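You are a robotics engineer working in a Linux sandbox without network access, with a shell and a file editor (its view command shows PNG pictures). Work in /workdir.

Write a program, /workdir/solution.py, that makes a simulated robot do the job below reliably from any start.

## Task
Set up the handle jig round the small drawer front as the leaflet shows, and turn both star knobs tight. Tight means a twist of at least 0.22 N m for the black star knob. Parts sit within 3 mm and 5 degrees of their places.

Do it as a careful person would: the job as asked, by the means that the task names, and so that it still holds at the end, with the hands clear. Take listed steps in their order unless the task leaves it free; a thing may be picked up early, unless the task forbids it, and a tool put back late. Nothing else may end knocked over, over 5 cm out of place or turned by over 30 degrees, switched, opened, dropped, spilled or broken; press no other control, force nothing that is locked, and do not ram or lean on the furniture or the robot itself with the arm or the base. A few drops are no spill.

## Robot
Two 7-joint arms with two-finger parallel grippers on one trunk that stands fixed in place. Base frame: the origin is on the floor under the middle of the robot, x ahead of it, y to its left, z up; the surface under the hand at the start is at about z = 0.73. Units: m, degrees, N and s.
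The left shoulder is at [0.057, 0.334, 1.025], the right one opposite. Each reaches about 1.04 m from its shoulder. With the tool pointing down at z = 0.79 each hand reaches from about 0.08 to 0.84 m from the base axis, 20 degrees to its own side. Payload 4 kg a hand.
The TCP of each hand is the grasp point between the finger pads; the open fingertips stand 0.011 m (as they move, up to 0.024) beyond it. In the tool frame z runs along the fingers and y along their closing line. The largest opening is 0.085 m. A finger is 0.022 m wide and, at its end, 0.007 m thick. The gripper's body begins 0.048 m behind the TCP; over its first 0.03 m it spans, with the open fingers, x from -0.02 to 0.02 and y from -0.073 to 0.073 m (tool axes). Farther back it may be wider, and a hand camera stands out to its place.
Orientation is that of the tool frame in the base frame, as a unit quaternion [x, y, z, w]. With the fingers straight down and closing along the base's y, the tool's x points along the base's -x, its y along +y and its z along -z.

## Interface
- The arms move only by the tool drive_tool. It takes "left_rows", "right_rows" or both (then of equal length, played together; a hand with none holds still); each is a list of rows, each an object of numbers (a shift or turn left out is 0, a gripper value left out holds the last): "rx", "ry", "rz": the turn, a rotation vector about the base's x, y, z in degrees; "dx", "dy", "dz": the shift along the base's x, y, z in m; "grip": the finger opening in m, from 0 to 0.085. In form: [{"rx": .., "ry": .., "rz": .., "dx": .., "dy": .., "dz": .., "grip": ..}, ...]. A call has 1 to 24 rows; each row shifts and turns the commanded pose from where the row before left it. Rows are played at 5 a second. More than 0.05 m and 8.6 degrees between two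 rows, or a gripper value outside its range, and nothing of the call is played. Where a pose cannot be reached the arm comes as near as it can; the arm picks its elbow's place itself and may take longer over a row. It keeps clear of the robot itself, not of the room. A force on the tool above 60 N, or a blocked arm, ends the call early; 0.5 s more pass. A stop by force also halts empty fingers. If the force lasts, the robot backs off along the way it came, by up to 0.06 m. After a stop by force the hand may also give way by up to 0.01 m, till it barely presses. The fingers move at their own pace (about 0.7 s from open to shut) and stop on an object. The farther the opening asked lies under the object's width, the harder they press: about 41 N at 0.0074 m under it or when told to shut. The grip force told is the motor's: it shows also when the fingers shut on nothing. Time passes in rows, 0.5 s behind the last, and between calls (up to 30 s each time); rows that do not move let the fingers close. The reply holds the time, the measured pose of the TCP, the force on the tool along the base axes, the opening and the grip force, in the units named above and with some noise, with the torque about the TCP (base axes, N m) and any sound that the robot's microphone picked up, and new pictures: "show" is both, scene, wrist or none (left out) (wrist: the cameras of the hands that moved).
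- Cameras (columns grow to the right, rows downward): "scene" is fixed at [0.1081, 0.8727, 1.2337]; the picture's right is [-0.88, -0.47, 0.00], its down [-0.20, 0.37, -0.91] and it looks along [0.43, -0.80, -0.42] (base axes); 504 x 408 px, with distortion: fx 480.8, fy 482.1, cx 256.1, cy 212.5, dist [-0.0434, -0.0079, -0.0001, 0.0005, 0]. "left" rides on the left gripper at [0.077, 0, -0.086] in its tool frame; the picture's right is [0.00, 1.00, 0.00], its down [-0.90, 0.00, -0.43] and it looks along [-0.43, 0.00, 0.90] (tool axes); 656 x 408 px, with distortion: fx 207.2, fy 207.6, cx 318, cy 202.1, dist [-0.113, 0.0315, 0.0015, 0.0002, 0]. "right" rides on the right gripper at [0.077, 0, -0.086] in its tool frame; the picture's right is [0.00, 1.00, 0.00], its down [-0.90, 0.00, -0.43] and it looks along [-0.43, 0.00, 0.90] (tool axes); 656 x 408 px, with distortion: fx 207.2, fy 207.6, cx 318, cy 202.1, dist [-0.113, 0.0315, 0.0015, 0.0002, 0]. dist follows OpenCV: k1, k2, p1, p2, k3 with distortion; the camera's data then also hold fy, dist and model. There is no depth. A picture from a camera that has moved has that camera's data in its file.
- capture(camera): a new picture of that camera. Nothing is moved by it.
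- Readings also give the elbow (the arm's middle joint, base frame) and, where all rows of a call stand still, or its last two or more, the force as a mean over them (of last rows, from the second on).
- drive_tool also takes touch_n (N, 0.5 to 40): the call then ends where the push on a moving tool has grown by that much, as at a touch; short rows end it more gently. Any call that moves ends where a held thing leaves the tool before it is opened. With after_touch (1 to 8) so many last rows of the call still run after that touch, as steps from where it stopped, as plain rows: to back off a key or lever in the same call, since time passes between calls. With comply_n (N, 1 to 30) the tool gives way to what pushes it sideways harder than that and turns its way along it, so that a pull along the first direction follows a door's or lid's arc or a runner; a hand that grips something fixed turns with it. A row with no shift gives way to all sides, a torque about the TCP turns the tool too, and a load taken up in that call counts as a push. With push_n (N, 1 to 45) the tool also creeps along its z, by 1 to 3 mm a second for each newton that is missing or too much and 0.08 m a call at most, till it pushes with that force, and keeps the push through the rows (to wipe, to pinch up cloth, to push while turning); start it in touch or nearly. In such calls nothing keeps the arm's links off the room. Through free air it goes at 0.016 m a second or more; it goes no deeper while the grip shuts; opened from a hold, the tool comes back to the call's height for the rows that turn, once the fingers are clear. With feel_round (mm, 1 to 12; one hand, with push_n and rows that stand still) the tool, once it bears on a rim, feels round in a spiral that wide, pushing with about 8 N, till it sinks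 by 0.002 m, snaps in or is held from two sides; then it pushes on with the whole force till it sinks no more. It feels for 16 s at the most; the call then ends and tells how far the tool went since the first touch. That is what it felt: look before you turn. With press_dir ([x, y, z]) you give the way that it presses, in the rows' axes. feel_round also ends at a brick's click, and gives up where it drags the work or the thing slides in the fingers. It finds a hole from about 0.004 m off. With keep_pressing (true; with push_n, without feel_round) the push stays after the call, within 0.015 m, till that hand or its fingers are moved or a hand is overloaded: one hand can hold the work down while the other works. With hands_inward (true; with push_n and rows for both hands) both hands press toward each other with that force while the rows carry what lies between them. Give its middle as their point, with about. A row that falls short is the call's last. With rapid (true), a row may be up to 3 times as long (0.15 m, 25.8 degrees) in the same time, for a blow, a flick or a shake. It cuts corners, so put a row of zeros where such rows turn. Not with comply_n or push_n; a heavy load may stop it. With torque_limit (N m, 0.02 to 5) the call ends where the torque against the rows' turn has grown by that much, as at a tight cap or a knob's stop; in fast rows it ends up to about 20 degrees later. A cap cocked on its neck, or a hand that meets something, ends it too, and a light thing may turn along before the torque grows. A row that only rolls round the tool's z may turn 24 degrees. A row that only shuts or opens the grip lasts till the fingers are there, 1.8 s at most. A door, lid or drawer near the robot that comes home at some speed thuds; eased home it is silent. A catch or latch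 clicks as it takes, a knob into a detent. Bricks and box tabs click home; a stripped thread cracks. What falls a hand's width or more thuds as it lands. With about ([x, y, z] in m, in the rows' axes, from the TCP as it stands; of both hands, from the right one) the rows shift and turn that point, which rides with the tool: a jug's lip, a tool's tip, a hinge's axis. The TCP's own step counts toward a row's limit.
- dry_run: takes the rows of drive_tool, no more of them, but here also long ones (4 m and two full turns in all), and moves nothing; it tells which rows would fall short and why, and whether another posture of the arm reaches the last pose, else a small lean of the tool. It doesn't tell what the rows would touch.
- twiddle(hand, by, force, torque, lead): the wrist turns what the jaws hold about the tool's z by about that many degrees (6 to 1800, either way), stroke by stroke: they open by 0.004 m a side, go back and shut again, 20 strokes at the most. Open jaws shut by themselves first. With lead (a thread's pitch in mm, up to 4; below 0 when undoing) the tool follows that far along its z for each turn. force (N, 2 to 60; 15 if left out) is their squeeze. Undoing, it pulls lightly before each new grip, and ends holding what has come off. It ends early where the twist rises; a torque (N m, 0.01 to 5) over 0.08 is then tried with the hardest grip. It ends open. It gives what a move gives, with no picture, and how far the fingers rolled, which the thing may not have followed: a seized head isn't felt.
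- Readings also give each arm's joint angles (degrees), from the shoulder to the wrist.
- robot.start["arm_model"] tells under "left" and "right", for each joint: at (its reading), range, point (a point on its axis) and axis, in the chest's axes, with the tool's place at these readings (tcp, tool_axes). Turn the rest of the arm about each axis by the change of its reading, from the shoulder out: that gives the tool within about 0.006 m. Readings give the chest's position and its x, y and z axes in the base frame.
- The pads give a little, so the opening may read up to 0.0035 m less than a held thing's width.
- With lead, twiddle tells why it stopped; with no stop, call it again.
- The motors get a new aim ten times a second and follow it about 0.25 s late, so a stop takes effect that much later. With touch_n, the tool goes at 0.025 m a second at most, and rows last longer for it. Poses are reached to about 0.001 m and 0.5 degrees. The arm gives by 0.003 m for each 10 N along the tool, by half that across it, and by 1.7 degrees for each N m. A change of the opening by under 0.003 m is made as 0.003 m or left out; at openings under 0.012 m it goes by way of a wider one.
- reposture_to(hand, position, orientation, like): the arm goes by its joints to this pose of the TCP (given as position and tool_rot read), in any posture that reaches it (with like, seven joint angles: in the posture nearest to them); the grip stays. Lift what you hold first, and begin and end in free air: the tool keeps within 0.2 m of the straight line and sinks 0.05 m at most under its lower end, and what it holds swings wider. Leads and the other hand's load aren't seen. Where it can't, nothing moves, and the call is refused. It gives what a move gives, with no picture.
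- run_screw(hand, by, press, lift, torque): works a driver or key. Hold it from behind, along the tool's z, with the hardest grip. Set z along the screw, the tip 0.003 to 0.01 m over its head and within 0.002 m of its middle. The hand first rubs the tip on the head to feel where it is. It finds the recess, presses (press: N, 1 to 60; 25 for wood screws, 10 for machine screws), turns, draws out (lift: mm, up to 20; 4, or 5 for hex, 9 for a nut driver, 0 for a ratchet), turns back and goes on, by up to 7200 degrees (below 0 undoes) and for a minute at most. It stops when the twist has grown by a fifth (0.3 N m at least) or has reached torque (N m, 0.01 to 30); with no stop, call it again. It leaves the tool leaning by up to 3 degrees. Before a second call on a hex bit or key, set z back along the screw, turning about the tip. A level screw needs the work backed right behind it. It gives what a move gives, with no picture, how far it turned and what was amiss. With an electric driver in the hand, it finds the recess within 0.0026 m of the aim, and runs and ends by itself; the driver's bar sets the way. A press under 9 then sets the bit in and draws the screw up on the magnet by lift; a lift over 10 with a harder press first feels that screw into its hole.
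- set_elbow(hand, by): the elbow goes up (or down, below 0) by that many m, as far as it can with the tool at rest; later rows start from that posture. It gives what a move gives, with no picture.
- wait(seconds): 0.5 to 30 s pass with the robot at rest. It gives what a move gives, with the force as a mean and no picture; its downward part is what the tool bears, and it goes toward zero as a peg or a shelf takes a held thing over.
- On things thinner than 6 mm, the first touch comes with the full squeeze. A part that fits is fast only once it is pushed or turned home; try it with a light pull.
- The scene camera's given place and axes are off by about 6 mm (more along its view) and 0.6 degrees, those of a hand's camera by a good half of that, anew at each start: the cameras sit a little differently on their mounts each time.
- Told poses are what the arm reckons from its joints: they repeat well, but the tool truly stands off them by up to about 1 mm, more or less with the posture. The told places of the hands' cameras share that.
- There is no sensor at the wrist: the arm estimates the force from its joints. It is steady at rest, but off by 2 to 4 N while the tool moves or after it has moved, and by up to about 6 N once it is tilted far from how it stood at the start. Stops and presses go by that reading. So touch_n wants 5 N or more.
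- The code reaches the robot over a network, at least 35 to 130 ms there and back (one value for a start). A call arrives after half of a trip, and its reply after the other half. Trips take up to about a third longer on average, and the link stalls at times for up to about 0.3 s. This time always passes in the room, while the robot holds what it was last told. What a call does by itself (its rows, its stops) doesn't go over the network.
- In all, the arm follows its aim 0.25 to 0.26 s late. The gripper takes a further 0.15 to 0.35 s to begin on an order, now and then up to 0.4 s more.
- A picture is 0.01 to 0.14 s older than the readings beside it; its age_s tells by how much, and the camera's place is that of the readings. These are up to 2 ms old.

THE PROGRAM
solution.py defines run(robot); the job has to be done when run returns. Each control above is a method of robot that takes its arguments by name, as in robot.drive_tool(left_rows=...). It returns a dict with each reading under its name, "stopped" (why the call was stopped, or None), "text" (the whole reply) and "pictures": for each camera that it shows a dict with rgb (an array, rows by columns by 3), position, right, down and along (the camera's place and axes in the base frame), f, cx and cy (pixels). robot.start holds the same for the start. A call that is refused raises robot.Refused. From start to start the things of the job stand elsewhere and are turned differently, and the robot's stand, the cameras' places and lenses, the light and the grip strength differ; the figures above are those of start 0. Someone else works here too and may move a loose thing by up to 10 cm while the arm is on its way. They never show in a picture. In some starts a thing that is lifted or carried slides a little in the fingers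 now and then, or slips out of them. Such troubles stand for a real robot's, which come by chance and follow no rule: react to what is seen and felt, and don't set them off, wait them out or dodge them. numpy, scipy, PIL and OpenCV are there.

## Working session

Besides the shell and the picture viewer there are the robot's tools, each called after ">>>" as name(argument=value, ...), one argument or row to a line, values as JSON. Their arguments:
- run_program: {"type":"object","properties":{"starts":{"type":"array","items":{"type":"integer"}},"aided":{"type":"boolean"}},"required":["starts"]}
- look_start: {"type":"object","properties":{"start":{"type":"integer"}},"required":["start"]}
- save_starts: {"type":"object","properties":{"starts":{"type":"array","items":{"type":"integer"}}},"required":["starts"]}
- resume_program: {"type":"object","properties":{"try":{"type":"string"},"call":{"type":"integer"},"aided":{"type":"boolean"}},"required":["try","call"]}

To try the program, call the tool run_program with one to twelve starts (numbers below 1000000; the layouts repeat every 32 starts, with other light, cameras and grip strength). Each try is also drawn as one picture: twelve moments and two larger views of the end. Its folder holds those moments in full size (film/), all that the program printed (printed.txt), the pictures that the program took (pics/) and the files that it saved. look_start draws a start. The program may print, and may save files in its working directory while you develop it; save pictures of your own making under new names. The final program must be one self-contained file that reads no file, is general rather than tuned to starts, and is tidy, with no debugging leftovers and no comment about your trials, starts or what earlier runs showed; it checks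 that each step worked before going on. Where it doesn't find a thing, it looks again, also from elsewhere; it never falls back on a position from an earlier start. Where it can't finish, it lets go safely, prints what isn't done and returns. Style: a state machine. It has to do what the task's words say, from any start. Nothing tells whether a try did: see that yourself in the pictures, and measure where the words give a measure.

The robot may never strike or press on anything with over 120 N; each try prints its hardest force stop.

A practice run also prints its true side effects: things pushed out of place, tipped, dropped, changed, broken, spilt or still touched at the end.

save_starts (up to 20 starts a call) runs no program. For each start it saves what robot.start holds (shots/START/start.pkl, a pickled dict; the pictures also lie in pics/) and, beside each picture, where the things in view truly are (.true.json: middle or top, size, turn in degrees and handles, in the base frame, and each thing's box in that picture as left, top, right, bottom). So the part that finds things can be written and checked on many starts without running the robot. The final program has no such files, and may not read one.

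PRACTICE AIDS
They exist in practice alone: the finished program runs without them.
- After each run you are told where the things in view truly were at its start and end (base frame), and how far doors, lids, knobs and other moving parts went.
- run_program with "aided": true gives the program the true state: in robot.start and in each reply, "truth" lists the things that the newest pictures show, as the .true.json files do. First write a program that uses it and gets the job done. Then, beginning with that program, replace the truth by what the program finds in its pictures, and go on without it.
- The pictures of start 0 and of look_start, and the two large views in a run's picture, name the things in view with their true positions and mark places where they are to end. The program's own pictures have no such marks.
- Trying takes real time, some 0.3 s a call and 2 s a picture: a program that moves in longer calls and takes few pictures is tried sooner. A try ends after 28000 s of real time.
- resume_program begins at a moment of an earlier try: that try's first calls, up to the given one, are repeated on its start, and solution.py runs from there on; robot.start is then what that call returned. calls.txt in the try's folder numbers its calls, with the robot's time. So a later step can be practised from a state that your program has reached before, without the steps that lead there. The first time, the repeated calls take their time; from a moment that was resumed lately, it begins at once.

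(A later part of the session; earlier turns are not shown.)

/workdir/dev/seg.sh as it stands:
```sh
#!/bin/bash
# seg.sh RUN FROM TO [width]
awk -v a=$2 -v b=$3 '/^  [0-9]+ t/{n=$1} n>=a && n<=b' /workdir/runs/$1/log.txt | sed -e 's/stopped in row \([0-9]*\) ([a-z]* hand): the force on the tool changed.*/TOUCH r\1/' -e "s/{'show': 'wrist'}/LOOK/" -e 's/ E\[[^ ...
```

>>> run_program(
  starts=[16,20,21,22,23,24,25,26,28,29,30,11],
  aided=true,
)

```text
start 16: the program ran to its end; ended at 1460 s after 833 calls; force stops 0; side effects: none; picture: runs/021_start16/film.png
truly, at the start (base frame, m): brass dog middle [0.898, 0.333, 0.747], turned 174.0 degrees; brass dog middle [0.487, 0.291, 0.747], turned -67.0 degrees; brass dog middle [0.587, 0.423, 0.747], turned -122.0 degrees; brass dog middle [0.812, 0.407, 0.747], turned -82.0 degrees; silver drill bush middle [0.494, 0.246, 0.741], turned -112.0 degrees; silver drill bush middle [0.455, 0.208, 0.741], turned -17.0 degrees; black drill bush middle [0.76, 0.413, 0.741], turned 43.0 degrees; small drawer front middle [0.524, -0.193, 0.739], turned -91.0 degrees; dowelled fence middle [0.41, -0.083, 0.746], turned -119.0 degrees; red guide bar middle [0.712, 0.093, 0.746], turned 95.0 degrees; spacer block middle [0.497, 0.015, 0.739], turned -87.0 degrees; thick washer middle [0.735, 0.355, 0.766], turned -90.0 degrees; spacer block middle [0.71, -0.323, 0.739], turned 34.0 degrees; thick washer middle [0.735, 0.295, 0.766], turned -90.0 degrees; black star knob middle [0.669, -0.135, 0.74], turned 56.0 degrees; black star knob middle [0.761, -0.244, 0.74], turned 109.0 degrees
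truly, at the end (base frame, m): brass dog middle [0.898, 0.333, 0.747], turned 174.0 degrees; brass dog middle [0.59, 0.156, 0.753], turned -68.0 degrees; brass dog middle [0.629, 0.115, 0.753], turned -152.0 degrees; brass dog middle [0.629, 0.005, 0.753], turned -126.0 degrees; silver drill bush middle [0.494, 0.246, 0.741], turned -112.0 degrees; silver drill bush middle [0.455, 0.208, 0.741], turned -17.0 degrees; black drill bush middle [0.76, 0.413, 0.741], turned 43.0 degrees; small drawer front middle [0.524, -0.193, 0.739], turned -91.0 degrees; dowelled fence middle [0.41, -0.083, 0.746], turned -119.0 degrees; red guide bar middle [0.712, 0.093, 0.746], turned 95.0 degrees; spacer block middle [0.497, 0.015, 0.739], turned -87.0 degrees; thick washer middle [0.735, 0.355, 0.766], turned -90.0 degrees; spacer block middle [0.71, -0.323, 0.739], turned 34.0 degrees; thick washer middle [0.735, 0.295, 0.766], turned -90.0 degrees; black star knob middle [0.669, -0.135, 0.74], turned 56.0 degrees; black star knob middle [0.761, -0.244, 0.74], turned 109.0 degrees
[143] The fingers did not close on the brass dog.
[258] The way to the brass dog is not clear.
[356] The way to the brass dog is not clear.
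[451] The way to the brass dog is not clear.
[548] The way to the brass dog is not clear.
[643] The way to the brass dog is not clear.
[739] The way to the brass dog is not clear.
[833] The way to the brass dog is not clear.
833 calls, 344 pics, 972s

start 20: the program ran to its end; ended at 986 s after 547 calls; force stops 0; side effects: none; picture: runs/021_start20/film.png
truly, at the start (base frame, m): brass dog middle [0.906, 0.306, 0.747], turned 179.0 degrees; brass dog middle [0.397, 0.157, 0.747], turned 134.0 degrees; brass dog middle [0.639, 0.146, 0.74], turned 28.0 degrees; brass dog middle [0.482, 0.161, 0.747], turned 98.0 degrees; silver drill bush middle [0.679, 0.353, 0.74], turned -160.0 degrees; silver drill bush middle [0.571, 0.304, 0.741], turned -122.0 degrees; black drill bush middle [0.572, 0.146, 0.741], turned 60.0 degrees; small drawer front middle [0.454, -0.309, 0.739], turned 43.0 degrees; dowelled fence middle [0.665, -0.432, 0.746], turned 175.0 degrees; red guide bar middle [0.447, -0.066, 0.736], turned -96.0 degrees; spacer block middle [0.737, -0.182, 0.739], turned -64.0 degrees; thick washer middle [0.735, 0.255, 0.766], turned -90.0 degrees; spacer block middle [0.837, -0.325, 0.739], turned -26.0 degrees; thick washer middle [0.735, 0.195, 0.766], turned -90.0 degrees; black star knob middle [0.724, -0.27, 0.74], turned 67.0 degrees; black star knob middle [0.684, -0.34, 0.74], turned 78.0 degrees
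truly, at the end (base frame, m): brass dog middle [0.629, -0.095, 0.753], turned 148.0 degrees; brass dog middle [0.59, 0.056, 0.753], turned 154.0 degrees; brass dog middle [0.59, -0.136, 0.753], turned -14.0 degrees; brass dog middle [0.629, 0.015, 0.753], turned 90.0 degrees; silver drill bush middle [0.679, 0.353, 0.74], turned -160.0 degrees; silver drill bush middle [0.571, 0.304, 0.741], turned -122.0 degrees; black drill bush middle [0.572, 0.146, 0.741], turned 60.0 degrees; small drawer front middle [0.591, -0.04, 0.763], turned 90.0 degrees; dowelled fence middle [0.551, -0.04, 0.756], turned -90.0 degrees; red guide bar middle [0.447, -0.066, 0.736], turned -96.0 degrees; spacer block middle [0.59, -0.164, 0.763], turned -90.0 degrees; thick washer middle [0.735, 0.255, 0.766], turned -90.0 degrees; spacer block middle [0.906, -0.295, 0.739], turned -33.0 degrees; thick washer middle [0.735, 0.195, 0.766], turned -90.0 degrees; black star knob middle [0.724, -0.27, 0.74], turned 67.0 degrees; black star knob middle [0.684, -0.34, 0.74], turned 78.0 degrees
[135] The way to the brass dog is not clear.
[349] Things round the spacer block are not where they were.
[449] No hand can take the spacer block.
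[547] No hand can take the spacer block.
547 calls, 200 pics, 738s

start 21: the program ran to its end; ended at 1089 s after 428 calls; force stops 0; side effects: none; picture: runs/021_start21/film.png
truly, at the start (base frame, m): brass dog middle [0.46, 0.276, 0.747], turned -4.0 degrees; brass dog middle [0.822, 0.202, 0.747], turned 20.0 degrees; brass dog middle [0.428, 0.017, 0.747], turned -44.0 degrees; brass dog middle [0.792, 0.276, 0.747], turned 70.0 degrees; silver drill bush middle [0.68, 0.128, 0.741], turned 90.0 degrees; silver drill bush middle [0.49, -0.031, 0.741], turned 63.0 degrees; black drill bush middle [0.469, 0.224, 0.741], turned -176.0 degrees; small drawer front middle [0.388, -0.332, 0.739], turned -175.0 degrees; dowelled fence middle [0.378, -0.097, 0.746], turned 51.0 degrees; red guide bar middle [0.725, -0.04, 0.746], turned -90.0 degrees; spacer block middle [0.841, -0.399, 0.739], turned -34.0 degrees; thick washer middle [0.735, 0.255, 0.766], turned -90.0 degrees; spacer block middle [0.485, -0.257, 0.739], turned -47.0 degrees; thick washer middle [0.735, 0.195, 0.766], turned -90.0 degrees; black star knob middle [0.681, -0.298, 0.74], turned 114.0 degrees; black star knob middle [0.672, -0.371, 0.74], turned 70.0 degrees
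truly, at the end (base frame, m): brass dog middle [0.629, 0.015, 0.753], turned -26.0 degrees; brass dog middle [0.629, -0.094, 0.753], turned 38.0 degrees; silver drill bush middle [0.591, 0.024, 0.785], turned 72.0 degrees; silver drill bush middle [0.591, -0.104, 0.785], turned 67.0 degrees; black drill bush middle [0.591, -0.04, 0.785], turned 177.0 degrees; small drawer front middle [0.59, -0.04, 0.763], turned -90.0 degrees; dowelled fence middle [0.551, -0.039, 0.756], turned 90.0 degrees; red guide bar middle [0.591, -0.041, 0.779], turned -90.0 degrees; spacer block middle [0.59, 0.086, 0.763], turned 90.0 degrees; thick washer middle [0.59, -0.165, 0.786], turned -115.0 degrees; spacer block middle [0.59, -0.164, 0.763], turned 0.0 degrees; black star knob middle [0.59, -0.165, 0.799], turned 76.0 degrees; black star knob middle [0.59, 0.085, 0.799], turned 81.0 degrees; brass knob middle [0.51, 0.385, 0.753], turned 90.0 degrees; dark drawer middle [0.53, 0.453, 0.774], turned -90.0 degrees; brass knob middle [0.56, 0.385, 0.753], turned 90.0 degrees
[428] The jig is set up and both knobs are tight.
428 calls, 128 pics, 721s

start 22: the program ran to its end; ended at 1744 s after 779 calls; force stops 0; side effects: none; picture: runs/021_start22/film.png
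truly, at the start (base frame, m): brass dog middle [0.515, 0.363, 0.747], turned -66.0 degrees; brass dog middle [0.697, 0.379, 0.747], turned -28.0 degrees; brass dog middle [0.895, 0.337, 0.747], turned 145.0 degrees; brass dog middle [0.443, 0.355, 0.747], turned 46.0 degrees; silver drill bush middle [0.794, 0.257, 0.741], turned 38.0 degrees; silver drill bush middle [0.452, 0.041, 0.741], turned 9.0 degrees; black drill bush middle [0.439, 0.228, 0.741], turned -101.0 degrees; small drawer front middle [0.521, -0.284, 0.739], turned -89.0 degrees; dowelled fence middle [0.603, -0.26, 0.749], turned -90.0 degrees; red guide bar middle [0.725, 0.01, 0.746], turned -90.0 degrees; spacer block middle [0.461, -0.022, 0.739], turned -154.0 degrees; thick washer middle [0.735, 0.305, 0.766], turned -90.0 degrees; spacer block middle [0.345, -0.247, 0.739], turned -52.0 degrees; thick washer middle [0.735, 0.245, 0.766], turned -90.0 degrees; black star knob middle [0.665, -0.273, 0.74], turned 60.0 degrees; black star knob middle [0.826, -0.283, 0.74], turned 66.0 degrees
truly, at the end (base frame, m): brass dog middle [0.629, 0.065, 0.753], turned -90.0 degrees; brass dog middle [0.628, -0.044, 0.753], turned 41.0 degrees; silver drill bush middle [0.59, -0.055, 0.785], turned 13.0 degrees; silver drill bush middle [0.591, 0.073, 0.785], turned 19.0 degrees; black drill bush middle [0.591, 0.009, 0.785], turned -117.0 degrees; small drawer front middle [0.59, 0.01, 0.763], turned -91.0 degrees; dowelled fence middle [0.551, 0.01, 0.756], turned -90.0 degrees; red guide bar middle [0.59, 0.009, 0.779], turned -90.0 degrees; spacer block middle [0.59, -0.114, 0.763], turned -180.0 degrees; thick washer middle [0.59, -0.114, 0.786], turned -137.0 degrees; spacer block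 middle [0.591, 0.135, 0.763], turned 180.0 degrees; thick washer middle [0.59, 0.135, 0.786], turned -109.0 degrees; black star knob middle [0.59, -0.115, 0.799], turned 81.0 degrees; black star knob middle [0.59, 0.135, 0.799], turned 80.0 degrees; brass knob middle [0.51, 0.435, 0.753], turned 90.0 degrees; dark drawer middle [0.53, 0.503, 0.774], turned -90.0 degrees
[149] The brass dog was not held as it should be.
[288] Things round the brass dog are not where they were.
[402] The brass dog was not held as it should be.
[779] The jig is set up and both knobs are tight.
779 calls, 261 pics, 1209s

start 23: the program ran to its end; ended at 663 s after 362 calls; force stops 0; side effects: none; picture: runs/021_start23/film.png
truly, at the start (base frame, m): brass dog middle [0.478, 0.081, 0.747], turned 58.0 degrees; brass dog middle [0.66, 0.21, 0.747], turned 146.0 degrees; brass dog middle [0.709, 0.387, 0.747], turned 11.0 degrees; brass dog middle [0.607, 0.345, 0.747], turned -68.0 degrees; silver drill bush middle [0.597, 0.202, 0.741], turned -106.0 degrees; silver drill bush middle [0.492, 0.187, 0.741], turned -100.0 degrees; black drill bush middle [0.49, 0.373, 0.741], turned 50.0 degrees; small drawer front middle [0.43, -0.281, 0.739], turned 30.0 degrees; dowelled fence middle [0.603, -0.26, 0.749], turned -90.0 degrees; red guide bar middle [0.725, 0.01, 0.746], turned -90.0 degrees; spacer block middle [0.795, -0.262, 0.739], turned 127.0 degrees; thick washer middle [0.735, 0.305, 0.766], turned -90.0 degrees; spacer block middle [0.644, -0.401, 0.739], turned -172.0 degrees; thick washer middle [0.735, 0.245, 0.766], turned -90.0 degrees; black star knob middle [0.688, -0.217, 0.74], turned 101.0 degrees; black star knob middle [0.782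, -0.191, 0.74], turned 115.0 degrees
truly, at the end (base frame, m): brass dog middle [0.629, 0.065, 0.753], turned 48.0 degrees; brass dog middle [0.629, -0.045, 0.753], turned 109.0 degrees; brass dog middle [0.797, 0.396, 0.74], turned 96.0 degrees; brass dog middle [0.59, 0.106, 0.753], turned -65.0 degrees; silver drill bush middle [0.597, 0.202, 0.741], turned -106.0 degrees; silver drill bush middle [0.492, 0.187, 0.741], turned -100.0 degrees; black drill bush middle [0.49, 0.373, 0.741], turned 50.0 degrees; small drawer front middle [0.43, -0.281, 0.739], turned 30.0 degrees; dowelled fence middle [0.603, -0.26, 0.749], turned -90.0 degrees; red guide bar middle [0.725, 0.01, 0.746], turned -90.0 degrees; spacer block middle [0.795, -0.262, 0.739], turned 127.0 degrees; thick washer middle [0.735, 0.305, 0.766], turned -90.0 degrees; spacer block middle [0.644, -0.401, 0.739], turned -172.0 degrees; thick washer middle [0.735, 0.245, 0.766], turned -90.0 degrees; black star knob middle [0.688, -0.217, 0.74], turned 101.0 degrees; black star knob middle [0.782, -0.191, 0.74], turned 115.0 degrees
[126] Things round the brass dog are not where they were.
[261] No hand can take the brass dog.
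[362] No hand can take the brass dog.
362 calls, 142 pics, 557s

start 24: the program ran to its end; ended at 1104 s after 429 calls; force stops 0; side effects: none; picture: runs/021_start24/film.png
truly, at the start (base frame, m): brass dog middle [0.483, -0.026, 0.747], turned 14.0 degrees; brass dog middle [0.422, -0.012, 0.747], turned -17.0 degrees; brass dog middle [0.539, 0.322, 0.747], turned -105.0 degrees; brass dog middle [0.835, 0.226, 0.747], turned 165.0 degrees; silver drill bush middle [0.496, 0.295, 0.741], turned -1.0 degrees; silver drill bush middle [0.731, 0.296, 0.741], turned -165.0 degrees; black drill bush middle [0.478, 0.155, 0.741], turned 7.0 degrees; small drawer front middle [0.518, -0.321, 0.739], turned -87.0 degrees; dowelled fence middle [0.603, -0.31, 0.749], turned -90.0 degrees; red guide bar middle [0.725, 0.0, 0.746], turned 99.0 degrees; spacer block middle [0.408, -0.288, 0.739], turned 79.0 degrees; thick washer middle [0.735, 0.255, 0.766], turned -90.0 degrees; spacer block middle [0.463, -0.085, 0.739], turned 33.0 degrees; thick washer middle [0.735, 0.195, 0.766], turned -90.0 degrees; black star knob middle [0.709, -0.234, 0.74], turned 130.0 degrees; black star knob middle [0.737, -0.335, 0.74], turned 63.0 degrees
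truly, at the end (base frame, m): brass dog middle [0.629, -0.095, 0.753], turned 2.0 degrees; brass dog middle [0.629, 0.015, 0.753], turned -8.0 degrees; silver drill bush middle [0.591, 0.023, 0.785], turned -29.0 degrees; silver drill bush middle [0.59, -0.104, 0.785], turned 166.0 degrees; black drill bush middle [0.59, -0.041, 0.785], turned -1.0 degrees; small drawer front middle [0.589, -0.04, 0.763], turned -90.0 degrees; dowelled fence middle [0.551, -0.04, 0.756], turned -90.0 degrees; red guide bar middle [0.59, -0.041, 0.779], turned 90.0 degrees; spacer block middle [0.591, 0.084, 0.763], turned 0.0 degrees; thick washer middle [0.59, -0.165, 0.786], turned -101.0 degrees; spacer block middle [0.59, -0.164, 0.763], turned 0.0 degrees; thick washer middle [0.591, 0.085, 0.786], turned -99.0 degrees; black star knob middle [0.59, -0.165, 0.799], turned 80.0 degrees; black star knob middle [0.59, 0.085, 0.799], turned -139.0 degrees; brass knob middle [0.51, 0.385, 0.753], turned 90.0 degrees; dark drawer middle [0.53, 0.453, 0.774], turned -90.0 degrees
[429] The jig is set up and both knobs are tight.
429 calls, 128 pics, 739s

start 25: the program ran to its end; ended at 1428 s after 638 calls; force stops 0; side effects: none; picture: runs/021_start25/film.png
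truly, at the start (base frame, m): brass dog middle [0.748, 0.182, 0.747], turned 170.0 degrees; brass dog middle [0.469, 0.283, 0.747], turned 83.0 degrees; brass dog middle [0.34, 0.326, 0.747], turned -148.0 degrees; brass dog middle [0.733, 0.349, 0.747], turned 130.0 degrees; silver drill bush middle [0.438, 0.102, 0.741], turned -146.0 degrees; silver drill bush middle [0.604, 0.352, 0.741], turned 37.0 degrees; black drill bush middle [0.486, 0.05, 0.741], turned 129.0 degrees; small drawer front middle [0.372, -0.245, 0.739], turned 68.0 degrees; dowelled fence middle [0.641, -0.389, 0.746], turned 32.0 degrees; red guide bar middle [0.725, 0.01, 0.746], turned -90.0 degrees; spacer block middle [0.471, -0.031, 0.739], turned 112.0 degrees; thick washer middle [0.735, 0.305, 0.766], turned -90.0 degrees; spacer block middle [0.666, -0.213, 0.739], turned -136.0 degrees; thick washer middle [0.735, 0.245, 0.766], turned -90.0 degrees; black star knob middle [0.742, -0.188, 0.74], turned 83.0 degrees; black star knob middle [0.729, -0.247, 0.74], turned -6.0 degrees
truly, at the end (base frame, m): brass dog middle [0.629, -0.045, 0.753], turned 142.0 degrees; brass dog middle [0.629, 0.065, 0.753], turned 63.0 degrees; silver drill bush middle [0.59, 0.073, 0.785], turned -160.0 degrees; silver drill bush middle [0.59, -0.055, 0.785], turned 0.0 degrees; black drill bush middle [0.59, 0.01, 0.785], turned 127.0 degrees; small drawer front middle [0.59, 0.01, 0.763], turned 90.0 degrees; dowelled fence middle [0.551, 0.01, 0.756], turned 90.0 degrees; red guide bar middle [0.59, 0.009, 0.779], turned -90.0 degrees; spacer block middle [0.59, 0.134, 0.763], turned -180.0 degrees; thick washer middle [0.59, -0.115, 0.786], turned -134.0 degrees; spacer block middle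 [0.59, -0.114, 0.763], turned -89.0 degrees; black star knob middle [0.59, 0.135, 0.799], turned 144.0 degrees; black star knob middle [0.59, -0.115, 0.799], turned 5.0 degrees; brass knob middle [0.51, 0.435, 0.753], turned 90.0 degrees; dark drawer middle [0.53, 0.503, 0.774], turned -90.0 degrees; brass knob middle [0.56, 0.435, 0.753], turned 90.0 degrees
[105] Things round the brass dog are not where they were.
[304] The fingers did not close on the drawer front.
[638] The jig is set up and both knobs are tight.
638 calls, 215 pics, 919s

start 26: the program ran to its end; ended at 1364 s after 549 calls; force stops 0; side effects: none; picture: runs/021_start26/film.png
truly, at the start (base frame, m): brass dog middle [0.433, 0.156, 0.747], turned 115.0 degrees; brass dog middle [0.522, 0.42, 0.747], turned 26.0 degrees; brass dog middle [0.626, 0.226, 0.747], turned -123.0 degrees; brass dog middle [0.452, 0.113, 0.747], turned -5.0 degrees; silver drill bush middle [0.605, 0.418, 0.741], turned 52.0 degrees; silver drill bush middle [0.804, 0.338, 0.741], turned 62.0 degrees; black drill bush middle [0.722, 0.409, 0.741], turned -68.0 degrees; small drawer front middle [0.509, -0.227, 0.739], turned -76.0 degrees; dowelled fence middle [0.402, -0.044, 0.746], turned -72.0 degrees; red guide bar middle [0.725, 0.06, 0.746], turned -90.0 degrees; spacer block middle [0.772, -0.335, 0.739], turned -115.0 degrees; thick washer middle [0.735, 0.355, 0.766], turned -90.0 degrees; spacer block middle [0.702, -0.225, 0.739], turned 34.0 degrees; thick washer middle [0.735, 0.295, 0.766], turned -90.0 degrees; black star knob middle [0.683, -0.145, 0.74], turned 60.0 degrees; black star knob middle [0.799, -0.271, 0.74], turned 101.0 degrees
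truly, at the end (base frame, m): brass dog middle [0.629, 0.115, 0.753], turned 115.0 degrees; brass dog middle [0.628, 0.005, 0.753], turned 68.0 degrees; silver drill bush middle [0.591, 0.123, 0.785], turned 20.0 degrees; silver drill bush middle [0.591, -0.004, 0.785], turned 36.0 degrees; black drill bush middle [0.591, 0.059, 0.785], turned -105.0 degrees; small drawer front middle [0.59, 0.059, 0.763], turned -90.0 degrees; dowelled fence middle [0.551, 0.06, 0.756], turned -90.0 degrees; red guide bar middle [0.591, 0.059, 0.779], turned -90.0 degrees; spacer block middle [0.59, 0.185, 0.763], turned -90.0 degrees; thick washer middle [0.59, -0.065, 0.786], turned -128.0 degrees; spacer block middle [0.59, -0.064, 0.763], turned 0.0 degrees; black star knob middle [0.59, -0.065, 0.799], turned -2.0 degrees; black star knob middle [0.59, 0.185, 0.799], turned 151.0 degrees; brass knob middle [0.51, 0.485, 0.753], turned 90.0 degrees; dark drawer middle [0.53, 0.553, 0.774], turned -90.0 degrees; brass knob middle [0.56, 0.485, 0.753], turned 90.0 degrees
[146] The brass dog was not held as it should be.
[549] The jig is set up and both knobs are tight.
549 calls, 171 pics, 935s

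start 28: the program ran to its end; ended at 1105 s after 432 calls; force stops 0; side effects: none; picture: runs/021_start28/film.png
truly, at the start (base frame, m): brass dog middle [0.683, 0.29, 0.747], turned 11.0 degrees; brass dog middle [0.407, 0.096, 0.747], turned -64.0 degrees; brass dog middle [0.445, -0.057, 0.747], turned -87.0 degrees; brass dog middle [0.436, -0.114, 0.747], turned -25.0 degrees; silver drill bush middle [0.472, 0.265, 0.741], turned 105.0 degrees; silver drill bush middle [0.466, 0.057, 0.741], turned -161.0 degrees; black drill bush middle [0.753, 0.345, 0.741], turned -161.0 degrees; small drawer front middle [0.397, -0.271, 0.739], turned -35.0 degrees; dowelled fence middle [0.603, -0.31, 0.749], turned -90.0 degrees; red guide bar middle [0.725, -0.04, 0.746], turned -90.0 degrees; spacer block middle [0.754, -0.371, 0.739], turned -6.0 degrees; thick washer middle [0.735, 0.255, 0.766], turned -90.0 degrees; spacer block middle [0.676, -0.355, 0.739], turned 177.0 degrees; thick washer middle [0.735, 0.195, 0.766], turned -90.0 degrees; black star knob middle [0.759, -0.244, 0.74], turned -123.0 degrees; black star knob middle [0.846, -0.327, 0.74], turned 84.0 degrees
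truly, at the end (base frame, m): brass dog middle [0.629, 0.015, 0.753], turned -93.0 degrees; brass dog middle [0.629, -0.095, 0.753], turned -40.0 degrees; silver drill bush middle [0.59, -0.105, 0.785], turned 67.0 degrees; silver drill bush middle [0.59, 0.024, 0.785], turned -164.0 degrees; black drill bush middle [0.59, -0.04, 0.785], turned 167.0 degrees; small drawer front middle [0.59, -0.04, 0.763], turned -90.0 degrees; dowelled fence middle [0.551, -0.04, 0.756], turned -90.0 degrees; red guide bar middle [0.59, -0.04, 0.779], turned -90.0 degrees; spacer block middle [0.59, 0.084, 0.763], turned 0.0 degrees; spacer block middle [0.591, -0.166, 0.763], turned 180.0 degrees; thick washer middle [0.59, -0.165, 0.786], turned -121.0 degrees; black star knob middle [0.59, -0.165, 0.799], turned -61.0 degrees; black star knob middle [0.59, 0.085, 0.799], turned 153.0 degrees; brass knob middle [0.51, 0.385, 0.753], turned 90.0 degrees; dark drawer middle [0.53, 0.453, 0.774], turned -90.0 degrees; brass knob middle [0.56, 0.385, 0.753], turned 90.0 degrees
[432] The jig is set up and both knobs are tight.
432 calls, 127 pics, 730s

start 29: the program ran to its end; ended at 1724 s after 925 calls; force stops 0; side effects: none; picture: runs/021_start29/film.png
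truly, at the start (base frame, m): brass dog middle [0.351, 0.17, 0.747], turned -62.0 degrees; brass dog middle [0.672, 0.395, 0.747], turned -122.0 degrees; brass dog middle [0.677, 0.227, 0.747], turned -5.0 degrees; brass dog middle [0.459, 0.112, 0.747], turned 97.0 degrees; silver drill bush middle [0.795, 0.362, 0.741], turned -110.0 degrees; silver drill bush middle [0.461, 0.388, 0.741], turned 159.0 degrees; black drill bush middle [0.577, 0.403, 0.741], turned 168.0 degrees; small drawer front middle [0.541, -0.192, 0.739], turned -89.0 degrees; dowelled fence middle [0.677, -0.2, 0.746], turned 77.0 degrees; red guide bar middle [0.725, 0.06, 0.746], turned -90.0 degrees; spacer block middle [0.432, -0.008, 0.739], turned -45.0 degrees; thick washer middle [0.735, 0.355, 0.766], turned -90.0 degrees; spacer block middle [0.407, -0.198, 0.739], turned 152.0 degrees; thick washer middle [0.735, 0.295, 0.766], turned -90.0 degrees; black star knob middle [0.766, -0.176, 0.74], turned -175.0 degrees; black star knob middle [0.751, -0.269, 0.74], turned -119.0 degrees
truly, at the end (base frame, m): brass dog middle [0.629, 0.006, 0.753], turned -62.0 degrees; brass dog middle [0.59, -0.035, 0.753], turned -138.0 degrees; brass dog middle [0.59, 0.156, 0.753], turned 0.0 degrees; brass dog middle [0.628, 0.115, 0.753], turned 113.0 degrees; silver drill bush middle [0.795, 0.362, 0.741], turned -110.0 degrees; silver drill bush middle [0.461, 0.388, 0.741], turned 159.0 degrees; black drill bush middle [0.577, 0.403, 0.741], turned 168.0 degrees; small drawer front middle [0.558, -0.193, 0.739], turned -89.0 degrees; dowelled fence middle [0.551, 0.06, 0.756], turned 90.0 degrees; red guide bar middle [0.725, 0.06, 0.746], turned -90.0 degrees; spacer block middle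 [0.432, -0.008, 0.739], turned -45.0 degrees; thick washer middle [0.735, 0.355, 0.766], turned -90.0 degrees; spacer block middle [0.407, -0.198, 0.739], turned 152.0 degrees; thick washer middle [0.735, 0.295, 0.766], turned -90.0 degrees; black star knob middle [0.766, -0.176, 0.74], turned -175.0 degrees; black star knob middle [0.751, -0.269, 0.74], turned -119.0 degrees
[135] Things round the brass dog are not where they were.
[291] The fingers did not close on the drawer front.
[393] The fingers did not close on the drawer front.
[498] The fingers did not close on the drawer front.
[605] The fingers did not close on the drawer front.
[711] The fingers did not close on the drawer front.
[818] The fingers did not close on the drawer front.
[925] The fingers did not close on the drawer front.
925 calls, 361 pics, 1267s

start 30: the program ran to its end; ended at 1326 s after 527 calls; force stops 0; side effects: none; picture: runs/021_start30/film.png
truly, at the start (base frame, m): brass dog middle [0.51, 0.228, 0.747], turned 3.0 degrees; brass dog middle [0.504, 0.178, 0.747], turned 64.0 degrees; brass dog middle [0.461, 0.104, 0.747], turned -76.0 degrees; brass dog middle [0.787, 0.156, 0.747], turned -96.0 degrees; silver drill bush middle [0.457, 0.338, 0.741], turned -116.0 degrees; silver drill bush middle [0.496, 0.431, 0.741], turned -123.0 degrees; black drill bush middle [0.482, 0.276, 0.741], turned -167.0 degrees; small drawer front middle [0.538, -0.207, 0.739], turned -85.0 degrees; dowelled fence middle [0.422, -0.14, 0.746], turned 69.0 degrees; red guide bar middle [0.725, 0.06, 0.746], turned -90.0 degrees; spacer block middle [0.462, 0.031, 0.739], turned -20.0 degrees; thick washer middle [0.735, 0.355, 0.766], turned -90.0 degrees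; spacer block middle [0.691, -0.347, 0.739], turned 28.0 degrees; thick washer middle [0.735, 0.295, 0.766], turned -90.0 degrees; black star knob middle [0.683, -0.223, 0.74], turned 60.0 degrees; black star knob middle [0.784, -0.263, 0.74], turned -162.0 degrees
truly, at the end (base frame, m): brass dog middle [0.629, 0.115, 0.753], turned -10.0 degrees; brass dog middle [0.629, 0.005, 0.753], turned 58.0 degrees; silver drill bush middle [0.59, 0.123, 0.785], turned -142.0 degrees; silver drill bush middle [0.591, -0.005, 0.785], turned -173.0 degrees; black drill bush middle [0.591, 0.06, 0.785], turned 167.0 degrees; small drawer front middle [0.59, 0.06, 0.763], turned -90.0 degrees; dowelled fence middle [0.552, 0.06, 0.756], turned 90.0 degrees; red guide bar middle [0.59, 0.06, 0.779], turned -90.0 degrees; spacer block middle [0.591, 0.184, 0.763], turned 0.0 degrees; thick washer middle [0.59, -0.066, 0.786], turned -128.0 degrees; spacer block middle [0.59, -0.064, 0.763], turned 0.0 degrees; black star knob middle [0.59, -0.065, 0.799], turned 67.0 degrees; black star knob middle [0.59, 0.185, 0.799], turned -68.0 degrees; brass knob middle [0.51, 0.485, 0.753], turned 90.0 degrees; dark drawer middle [0.53, 0.553, 0.774], turned -90.0 degrees; brass knob middle [0.56, 0.485, 0.753], turned 90.0 degrees
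[102] Things round the brass dog are not where they were.
[527] The jig is set up and both knobs are tight.
527 calls, 170 pics, 939s

start 11: the program ran to its end; ended at 1265 s after 526 calls; force stops 0; side effects: none; picture: runs/021_start11/film.png
truly, at the start (base frame, m): brass dog middle [0.411, 0.121, 0.747], turned 52.0 degrees; brass dog middle [0.477, 0.057, 0.747], turned -151.0 degrees; brass dog middle [0.312, 0.264, 0.747], turned 29.0 degrees; brass dog middle [0.728, 0.416, 0.747], turned 125.0 degrees; silver drill bush middle [0.476, 0.146, 0.741], turned 32.0 degrees; silver drill bush middle [0.492, 0.101, 0.741], turned -153.0 degrees; black drill bush middle [0.45, 0.212, 0.741], turned 151.0 degrees; small drawer front middle [0.448, -0.16, 0.739], turned 165.0 degrees; dowelled fence middle [0.859, -0.206, 0.746], turned -110.0 degrees; red guide bar middle [0.725, 0.06, 0.746], turned -90.0 degrees; spacer block middle [0.61, -0.114, 0.739], turned -69.0 degrees; thick washer middle [0.735, 0.355, 0.766], turned -90.0 degrees; spacer block middle [0.525, -0.368, 0.739], turned 176.0 degrees; thick washer middle [0.735, 0.295, 0.766], turned -90.0 degrees; black star knob middle [0.704, -0.17, 0.74], turned 156.0 degrees; black star knob middle [0.74, -0.262, 0.74], turned 122.0 degrees
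truly, at the end (base frame, m): brass dog middle [0.629, 0.005, 0.753], turned 48.0 degrees; brass dog middle [0.629, 0.115, 0.753], turned -146.0 degrees; silver drill bush middle [0.591, 0.123, 0.785], turned 34.0 degrees; silver drill bush middle [0.59, -0.004, 0.785], turned -159.0 degrees; black drill bush middle [0.59, 0.059, 0.785], turned 133.0 degrees; small drawer front middle [0.59, 0.06, 0.763], turned 90.0 degrees; dowelled fence middle [0.551, 0.06, 0.756], turned -90.0 degrees; red guide bar middle [0.59, 0.059, 0.779], turned -90.0 degrees; spacer block middle [0.591, 0.184, 0.763], turned -90.0 degrees; spacer block middle [0.59, -0.064, 0.763], turned 180.0 degrees; thick washer middle [0.589, -0.065, 0.786], turned -112.0 degrees; black star knob middle [0.59, -0.065, 0.799], turned 152.0 degrees; black star knob middle [0.59, 0.185, 0.799], turned 152.0 degrees; brass knob middle [0.51, 0.485, 0.753], turned 90.0 degrees; dark drawer middle [0.53, 0.553, 0.774], turned -90.0 degrees; brass knob middle [0.56, 0.485, 0.753], turned 90.0 degrees
[102] Things round the brass dog are not where they were.
[526] The jig is set up and both knobs are tight.
526 calls, 170 pics, 896s
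```

```bash
cd /workdir; dev/seg.sh 021_start29 283 292 200; grep "plan .*drawer front" runs/021_start29/log.txt | cut -c1-170; grep "drawer front 0" runs/021_start29/log.txt| cut -c1-120; echo; dev/seg.sh 021_start25 297 304 200
```

```text
 283 t512 r 1 LOOK [500.8 57.3 848.9] [ -0.2 -0.1 -90.2] F[0.3 0.9 0.3] g26.8 
 > measure fence 0.58 off [-0.1 -1.2 -1. ] [ 0.5 -0.8 -0.3]
== choose @283 460s
 plan right drawer front cost 1.95 pick [ 539.5 -217. 768.8] [-15. -0.2 -89.2] open 56/72 goal [588.9 60.5 763.4] [-0.1 -0. -0.1] slot True drop 1.6
== approach @283 460s
 > plan_route 3 z814
 284 t514 r 8 [ 539. -217.9 812.6] [-14.9 -0. -89.1] F[-0.3 0.2 -0.4] g26.8 
 285 t516 r 2 [ 539.2 -217.5 812.7] [-14.8 -0.1 -89.2] F[ 0.4 -0.8 -1.4] g72.4 
 286 t516 r 1 LOOK [ 539.2 -217.5 812.7] [-14.8 -0.1 -89.2] F[ 0.6 -0.7 -1.2] g72.4 
 > refresh True 0.78 [ 539.5 -192.3 739.2] [0.7 0. 0. ]
 plan right drawer front cost 1.95 pick [ 539.8 -217. 769. ] [-15. -0.2 -89.3] open 56/72 goal [588.9 60.5 763.4] [179.9 0. 0.1] slot True drop 1.6
== grasp @286 463s
 > plan_route 3 z814
 287 t517 r 1 [ 539.2 -217.5 812.7] [-14.8 -0.1 -89.2] F[ 0.5 -0.7 -1.3] g72.4 
 288 t520 r 12 {'touch_n': 7.0} [ 540.1 -217.4 768.9] [-15. -0.1 -89.2] F[-0.7 -0.1 0.9] g72.4 
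 289 t522 r 2 [ 539.3 -215.9 773.8] [-15. -0.4 -89.2] F[-3.1 3.4 8.6] g0.0 
 290 t524 r 2 [ 539.6 -215.7 773.6] [-15.1 -0.4 -89.3] F[ 0.2 1.1 -2. ] g72.4 
 291 t525 r 2 [ 539.4 -217.4 811.6] [-15. -0.3 -89.3] F[ 0.4 0.9 -1.7] g72.4 
!! The fingers did not close on the drawer front.
== survey @291 466s
 > plan_route 3 z1020
 292 t527 r 8 [ 379.1 -361.3 1018.7] [ -0.1 -0.1 -89.8] F[-1.2 1.4 -0.7] g72.4 
   plan right drawer front cost 1.95 pick [ 539.5 -217.   768.8] [-15.   -0.2 -89.2] open 56/72 goal [588.9  60.5 763.4] [-0.1 -0.  -0.1] slot True drop 1.6
   plan right drawer front cost 1.95 pick [ 539.8 -217.   769. ] [-15.   -0.2 -89.3] open 56/72 goal [588.9  60.5 763.4] [179.9   0.    0.1] slot True drop 1.6
   plan right drawer front cost 2.15 pick [ 557.4 -170.4  771.8] [ 22.5  -0.1 -90.2] open 56/72 goal [588.7  60.4 763.4] [-180.    0.    0.] slot True drop 0.0
   plan right drawer front cost 2.12 pick [ 557.3 -167.9  770.1] [ 15.   -0.1 -90.3] open 56/72 goal [588.7  60.4 763.4] [ 0. -0. -0.] slot True drop 0.8
   plan left drawer front cost 3.01 pick [ 557.4 -213.3  771.8] [-22.5  -0.   90. ] open 56/72 goal [588.7  60.4 763.4] [-180.    0.    0.] slot True drop 0.0
   plan left drawer front cost 2.96 pick [ 557.3 -213.3  771.8] [-22.5   0.   89.9] open 56/72 goal [588.7  60.4 763.4] [-180.    0.    0.] slot True drop 0.0
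   plan right drawer front cost 4.16 pick [ 557.7 -170.8  771.8] [ 22.5  -0.  -90.1] open 56/72 goal [588.7  60.3 763.5] [ 0. -0. -0.] slot True drop 0.0
   plan right drawer front cost 4.13 pick [ 557.9 -170.7  772.2] [ 22.5  -0.  -90.1] open 56/72 goal [588.7  60.3 763.5] [ 0. -0. -0.] slot True drop 0.0
   plan right drawer front cost 4.47 pick [ 557.  -213.1  771.8] [-22.5  -0.1 -89.7] open 56/72 goal [588.7  60.3 763.4] [-180.   -0.    0.] slot True drop 0.0
   plan right drawer front cost 4.38 pick [ 557.3 -213.9  771.9] [-22.5  -0.  -89.9] open 56/72 goal [588.7  60.3 763.4] [-180.   -0.    0.] slot True drop 0.0
   plan left drawer front cost 5.02 pick [ 557.3 -213.3  771.8] [-22.5  -0.1  90.2] open 56/72 goal [588.7  60.4 763.4] [-180.   -0.    0.] slot True drop 0.0
   plan left drawer front cost 4.95 pick [ 557.4 -213.2  771.8] [-22.5  -0.1  90.2] open 56/72 goal [588.7  60.4 763.4] [ 0.  0. -0.] slot True drop 0.0
   plan right drawer front cost 6.16 pick [ 557.6 -172.2  771.8] [ 22.5  -0.  -90. ] open 56/72 goal [588.7  60.4 763.4] [-180.   -0.    0.] slot True drop 0.0
   plan right drawer front cost 6.13 pick [ 557.9 -172.3  772.2] [ 22.5  -0.  -90.1] open 56/72 goal [588.7  60.4 763.4] [ 0.  0. -0.] slot True drop 0.0
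     drawer front 0.79 [ 539.2 -192.2  739. ] [ 0.8 -0.  -0. ]
     drawer front 0.73 [ 539.2 -192.3  739. ] [ 0.8  0.  -0. ]
   > measure drawer front 0.14 off [-0.4  0.4  0.8] [-0.6 -0.6 -0.1]
     drawer front 0.71 [ 557.4 -191.8  739. ] [179.8  -0.   -0. ]
   > measure drawer front 0.12 off [-0.6  0.3  0.3] [ 0.   0.3 -0.3]
     drawer front 0.70 [ 557.4 -191.9  739. ] [-180.   -0.    0.]
   > measure drawer front 0.12 off [-0.6  0.4  0.4] [-0.4  0.5 -0.2]
     drawer front 0.69 [ 557.6 -192.2  739. ] [179.9  -0.    0. ]
   > measure drawer front 0.12 off [-0.6  0.4  0.2] [-0.3 -0.2 -0.2]
     drawer front 0.68 [ 556.9 -191.8  739. ] [-179.7    0.     0. ]
   > measure drawer front 0.13 off [-0.6  0.2 -0.3] [-0.3  0.1 -0.2]
     drawer front 0.69 [ 557.2 -191.9  739. ] [-179.8    0.     0. ]
   > measure drawer front 0.11 off [-0.8  0.8  0.3] [-0.7  0.3 -0.2]
     drawer front 0.68 [ 557.6 -193.5  739. ] [180.  -0.   0.]

 297 t515 r 8 [ 361.9 -267.4 813.1] [ -13.6 5.5 -111.6] F[ 1.8 1.3 -0.1] g26.9 
 298 t516 r 2 [ 361.9 -267.2 813. ] [ -13.8 5.5 -111.6] F[ 0.8 1.4 -0.6] g72.3 
 299 t517 r 1 LOOK [ 361.9 -267.2 813. ] [ -13.8 5.5 -111.6] F[ 0.8 1.4 -0.6] g72.3 
 > refresh True 0.77 [ 372.4 -244.5 739.1] [158.1 -0. 0. ]
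 plan right drawer front cost 1.84 pick [ 363.2 -267.4 768.9] [ -13.9 5.6 -111.9] open 56/72 goal [590.1 10.6 763.4] [-0. 0. -0.] slot True drop 2.1
== grasp @299 395s
 > plan_route 3 z814
 300 t518 r 1 [ 361.9 -267.2 813. ] [ -13.8 5.5 -111.6] F[ 0.9 1.5 -0.6] g72.3 
 301 t521 r 12 {'touch_n': 7.0} [ 362.7 -267.9 768.9] [ -13.8 5.5 -111.6] F[1.5 1.7 0.5] g72.3 
 302 t523 r 2 [ 362.9 -266. 773.6] [ -13.5 5.3 -111.9] F[-1.2 2.2 14. ] g0.0 
 303 t526 r 2 [ 363.3 -265.8 773.6] [ -13.5 5.3 -111.9] F[ 1.8 1.4 -0.8] g72.0 
 304 t527 r 2 [ 362.1 -267.6 812. ] [ -14. 5.5 -111.9] F[ 0.2 0.7 -0.3] g72.0 
!! The fingers did not close on the drawer front.
== survey @304 398s
 > plan_route 3 z1020
```

```bash
cd /workdir && dev/seg.sh 021_start16 135 144 200; echo ...;  dev/seg.sh 021_start16 252 259 200; echo; dev/seg.sh 021_start20 133 136 200;  dev/seg.sh 021_start20 228 250 200 | grep -v "^ [a-z ]* 0\.[0-9]* \["
```

```text
 135 t250 l 24 [522. 209.4 827.4] [ -1.6 7.4 139.9] F[ 0.4 -0.3 0.4] g27.6 
 136 t252 l 8 [485.8 292.7 821.6] [ -1.8 14.7 -172.9] F[-0.7 -0.7 0.6] g27.6 
 137 t254 l 2 [485.9 292.6 821.7] [ -1.8 14.7 -172.9] F[-0.7 -0.7 0.5] g36.3 
 138 t255 l 1 LOOK [485.9 292.7 821.7] [ -1.8 14.7 -172.9] F[-0.8 -0.7 0.5] g36.3 
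 > refresh True 0.66 [485.8 291.4 746.8] [-2.7 0. -0. ]
 plan left brass dog cost 1.32 pick [478.8 291.3 775.2] [ -0. 0. -178.8] open 20/36 goal [590.5 156.4 754. ] [-105.6 0.1 -0. ] slot True drop 0.0
== grasp @138 227s
 > plan_route 3 z820
 139 t257 l 3 [479.1 292.4 820.2] [ 0.3 -0.2 -178.7] F[-1.2 0.3 0. ] g36.3 
 140 t260 l 12 {'touch_n': 7.0} [479.7 291.5 774.5] [ 0.3 -0.2 -178.7] F[-0.7 -0.8 1.2] g36.3 
 141 t261 l 2 [479.6 291.5 774.5] [ -0. 0.2 -178.7] F[-0.1 -0.4 0.5] g0.0 
 142 t263 l 2 [479.7 291.5 774.5] [ -0. 0.2 -178.7] F[-0.2 -0.4 0.7] g36.0 
 143 t264 l 2 [479.5 291.9 820.8] [ -0.2 -0.3 -178.7] F[-0.6 -0.5 0.3] g36.0 
!! The fingers did not close on the brass dog.
== survey @143 230s
 > plan_route 3 z1020
 144 t267 l 14 [ 379.6 360. 1020.5] [-0.4 -0.2 89.7] F[ 0. -0.1 0.3] g36.0 
...
 252 t457 l 1 [590.1 158. 804.7] [ 0.2 0.1 80.1] F[-1.1 -0.6 -0.7] g19.5 
 253 t460 l 14 {'touch_n': 7.0} [589.8 156.4 780.9] [-0.1 0.2 80. ] F[-2. -3.1 2.3] g19.5 TOUCH r14
== release @253 370s
 254 t462 l 2 [590.1 158.2 781. ] [-0.1 0.2 80. ] F[-0.6 -1.1 1.1] g27.6 
 255 t463 l 4 [590.2 157.8 826.4] [-0.1 0.2 80. ] F[-0.4 -0.5 0.3] g27.6 
 256 t464 l 1 LOOK [590.2 158. 825.7] [-0.1 0.2 80. ] F[-0.2 -0.5 0.2] g27.6 
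 > plan_route 3 z851
 257 t465 l 2 [639.7 150.1 849.8] [-0.1 0.5 80. ] F[-0.5 -0.3 0.3] g27.6 
 258 t466 l 1 LOOK [639.7 149.8 850.3] [-0.1 0.2 80. ] F[-0.8 0. 0.5] g27.6 
 > measure brass dog 0.73 off [ 0.2 0.6 -1. ] [-0.5 -0.1 3. ]
== choose @258 373s
 plan left brass dog cost 4.84 pick [889.8 340.8 776.3] [-19.1 -23.1 140.4] open 20/36 goal [589.6 -34.6 753. ] [104.5 -0.1 -0.1] slot True drop 0.0
== approach @258 375s
 > plan_route NONE
!! The way to the brass dog is not clear.
 plan left brass dog cost 4.84 pick [889.8 340.8 776.3] [-19.1 -23.1 140.4] open 20/36 goal [589.6 -34.6 753. ] [104.5 -0.1 -0.1] slot True drop 0.0
== survey @258 377s
 > plan_route 3 z1020
 259 t469 l 10 [ 379.6 360.6 1020. ] [ 0. -0.3 90.2] F[-1. -0.5 0.7] g27.6 

 133 t245 l 1 LOOK [628.2 14.8 826.1] [-0.1 -0. 19.1] F[-0.2 0.4 0.7] g26.7 
 > plan_route 3 z851
 134 t246 l 2 [611.5 61.9 851.1] [-0.3 -0.2 19.1] F[-1.1 -0.5 -0.7] g26.7 
 135 t246 l 1 LOOK [611.9 62.3 850.9] [-0.1 -0. 19.1] F[-0.6 -0.2 -0.6] g26.7 
 > measure brass dog 0.75 off [-0.1 0.2 0.6] [-0.3 -0.4 -1.9]
== choose @135 239s
 plan left brass dog cost 3.38 pick [898.4 305.8 775.7] [ -1.1 -22.5 177.3] open 20/36 goal [628. -94.6 753.2] [-39. -0. -0.] slot True drop 0.0
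== approach @135 239s
 > plan_route NONE
!! The way to the brass dog is not clear.
 plan left brass dog cost 3.38 pick [898.4 305.8 775.7] [ -1.1 -22.5 177.3] open 20/36 goal [628. -94.6 753.2] [-39. -0. -0.] slot True drop 0.0
== survey @135 239s
 > plan_route 3 z1020
 136 t250 l 11 [ 379.4 360.8 1020.2] [-0.1 -0.2 90.3] F[-0.4 -0.1 -0.2] g26.7 
 228 t403 r 3 [ 586.2 -184.5 869.9] [ 25.1 4.3 -80. ] F[1.2 0.4 0.8] g85.1 
 229 t404 r set_elbow {'by': 0.2} [ 586.2 -184.4 869.6] [ 25. 4.4 -80.1] F[ 1.9 -0.3 1.7] g85.1 right hand out of reach, approached as far as the arm can: row 1
 230 t405 r 1 LOOK [ 586.2 -184.6 869.5] [ 25. 4.4 -80.1] F[ 1.8 -0.5 1.6] g85.1 
 231 t407 r 7 [568.2 -82.2 892.6] [-21.6 -3.9 -79.8] F[ 0.4 -0.3 2.1] g85.1 
 232 t408 r 1 LOOK [568.4 -82.6 892.5] [-21.6 -3.9 -79.8] F[ 0.6 -0.3 2. ] g85.1 
 233 t411 r 9 [ 603.8 -119.8 885.8] [ -0.2 -0.2 -39.9] F[1.3 0.2 0.8] g85.1 
 234 t412 r 1 LOOK [ 603.6 -119.7 885.3] [ -0.2 -0.2 -40. ] F[2. 0.7 1.2] g85.1 
 235 t414 r 9 [ 380.4 -361.3 1019.6] [ -0.1 0.1 -90.2] F[1.8 1.5 2.2] g85.1 
 > measure brass dog 0.10 off [ 1.2 -0.1 -0. ] [-0. 0.1 -0.1]
 > measure brass dog 0.11 off [ 1. -1.6 -1. ] [0.4 0.2 0.4]
== choose @235 418s
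 plan left brass dog cost 4.28 pick [901.7 302.4 775.8] [ 22.2 -30.2 36.4] open 20/36 goal [627.9 -94.9 753.1] [ 3.8 0. -0. ] slot True drop 0.0
== approach @235 419s
 236 t441 l 2 [ 379.5 360.3 1019.7] [ 0.2 -0. 89.6] F[0.5 1. 0.3] g36.3 
 > plan_route 3 z821
 237 t446 l 15 [902. 302.1 820.7] [ 22.5 -30.2 36.2] F[-1.6 0.4 1.5] g36.3 
 238 t446 l 1 LOOK [902. 302.1 820.8] [ 22.5 -30.2 36.2] F[-1.7 0.3 1.5] g36.3 
 > refresh True 0.67 [905.1 305.9 746.8] [-18.3 -0. 0. ]
 plan left brass dog cost 4.24 pick [900.8 302.9 775.7] [ 21.6 -30.6 35.2] open 20/36 goal [627.9 -94.9 753.1] [-176.2 0. 0. ] slot True drop 0.0
== grasp @238 427s
 > plan_route 3 z821
 239 t448 l 1 [900.7 303.3 821. ] [ 21.6 -31. 35.2] F[-0.3 -0.4 1.3] g36.3 
 240 t450 l 12 {'touch_n': 7.0} [900.6 303.5 775.2] [ 21.6 -31. 35.2] F[-0.3 -0.8 3.4] g36.3 
 241 t452 l 2 [900.5 303.6 775.1] [ 21.3 -30.6 35.1] F[-1. -0.3 2.9] g19.5 
 242 t454 l 7 {'touch_n': 20} [900.3 303. 805.3] [ 21.3 -30.4 35.2] F[-1.4 -0.3 0.7] g19.5 
 243 t455 l 1 LOOK [900.3 303.1 805.2] [ 21.3 -30.5 35.1] F[-1.3 -0.3 0.9] g19.5 
 > fit_held brass dog 0.66 moved [0.8 0.5 0.1] [-0. -0.3 0.2] at [905.3 306.5 777. ] [-144.8 -0.1 0.3]
== carry @243 430s
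 > plan_route 5 z805
 244 t460 l 24 [500.3 18. 808.2] [ 8. -35.5 12.7] F[-1. 0.3 0.1] g19.5 
 245 t463 l 9 [621.7 -96.4 809.3] [ 2.5 -37. 3.6] F[0. 0.5 1.8] g19.5 
== align @245 433s
 246 t464 l 1 LOOK [622.9 -96.3 808.9] [ 2.6 -37.1 3.7] F[0. 0.6 2. ] g19.5 
 > fit_held brass dog 0.64 moved [ 0.2 0.1 -0.7] [-0.2 -0.2 0.2] at [629.2 -95.7 780. ] [-175.8 0.1 0.2]
 > locate [628.2 -93.7 752.9] [-0.1 0. -0. ]
== insert @246 435s
 247 t465 l 1 [622.4 -95. 806.1] [ 2.7 -36.7 3. ] F[0.3 0.7 2.5] g19.5 
 248 t469 l 15 {'touch_n': 7.0} [622.9 -95.2 781. ] [ 2.6 -37.3 3.3] F[0.3 1.7 5.9] g19.5 
== release @248 437s
 249 t471 l 2 [622.8 -95.2 781. ] [ 2.5 -37.3 3.3] F[0.3 0.7 2.4] g26.7 
 250 t472 l 4 [621.9 -94.8 822.2] [ 2.6 -37.3 3.4] F[ 0.1 -1.4 2.3] g26.7 
```

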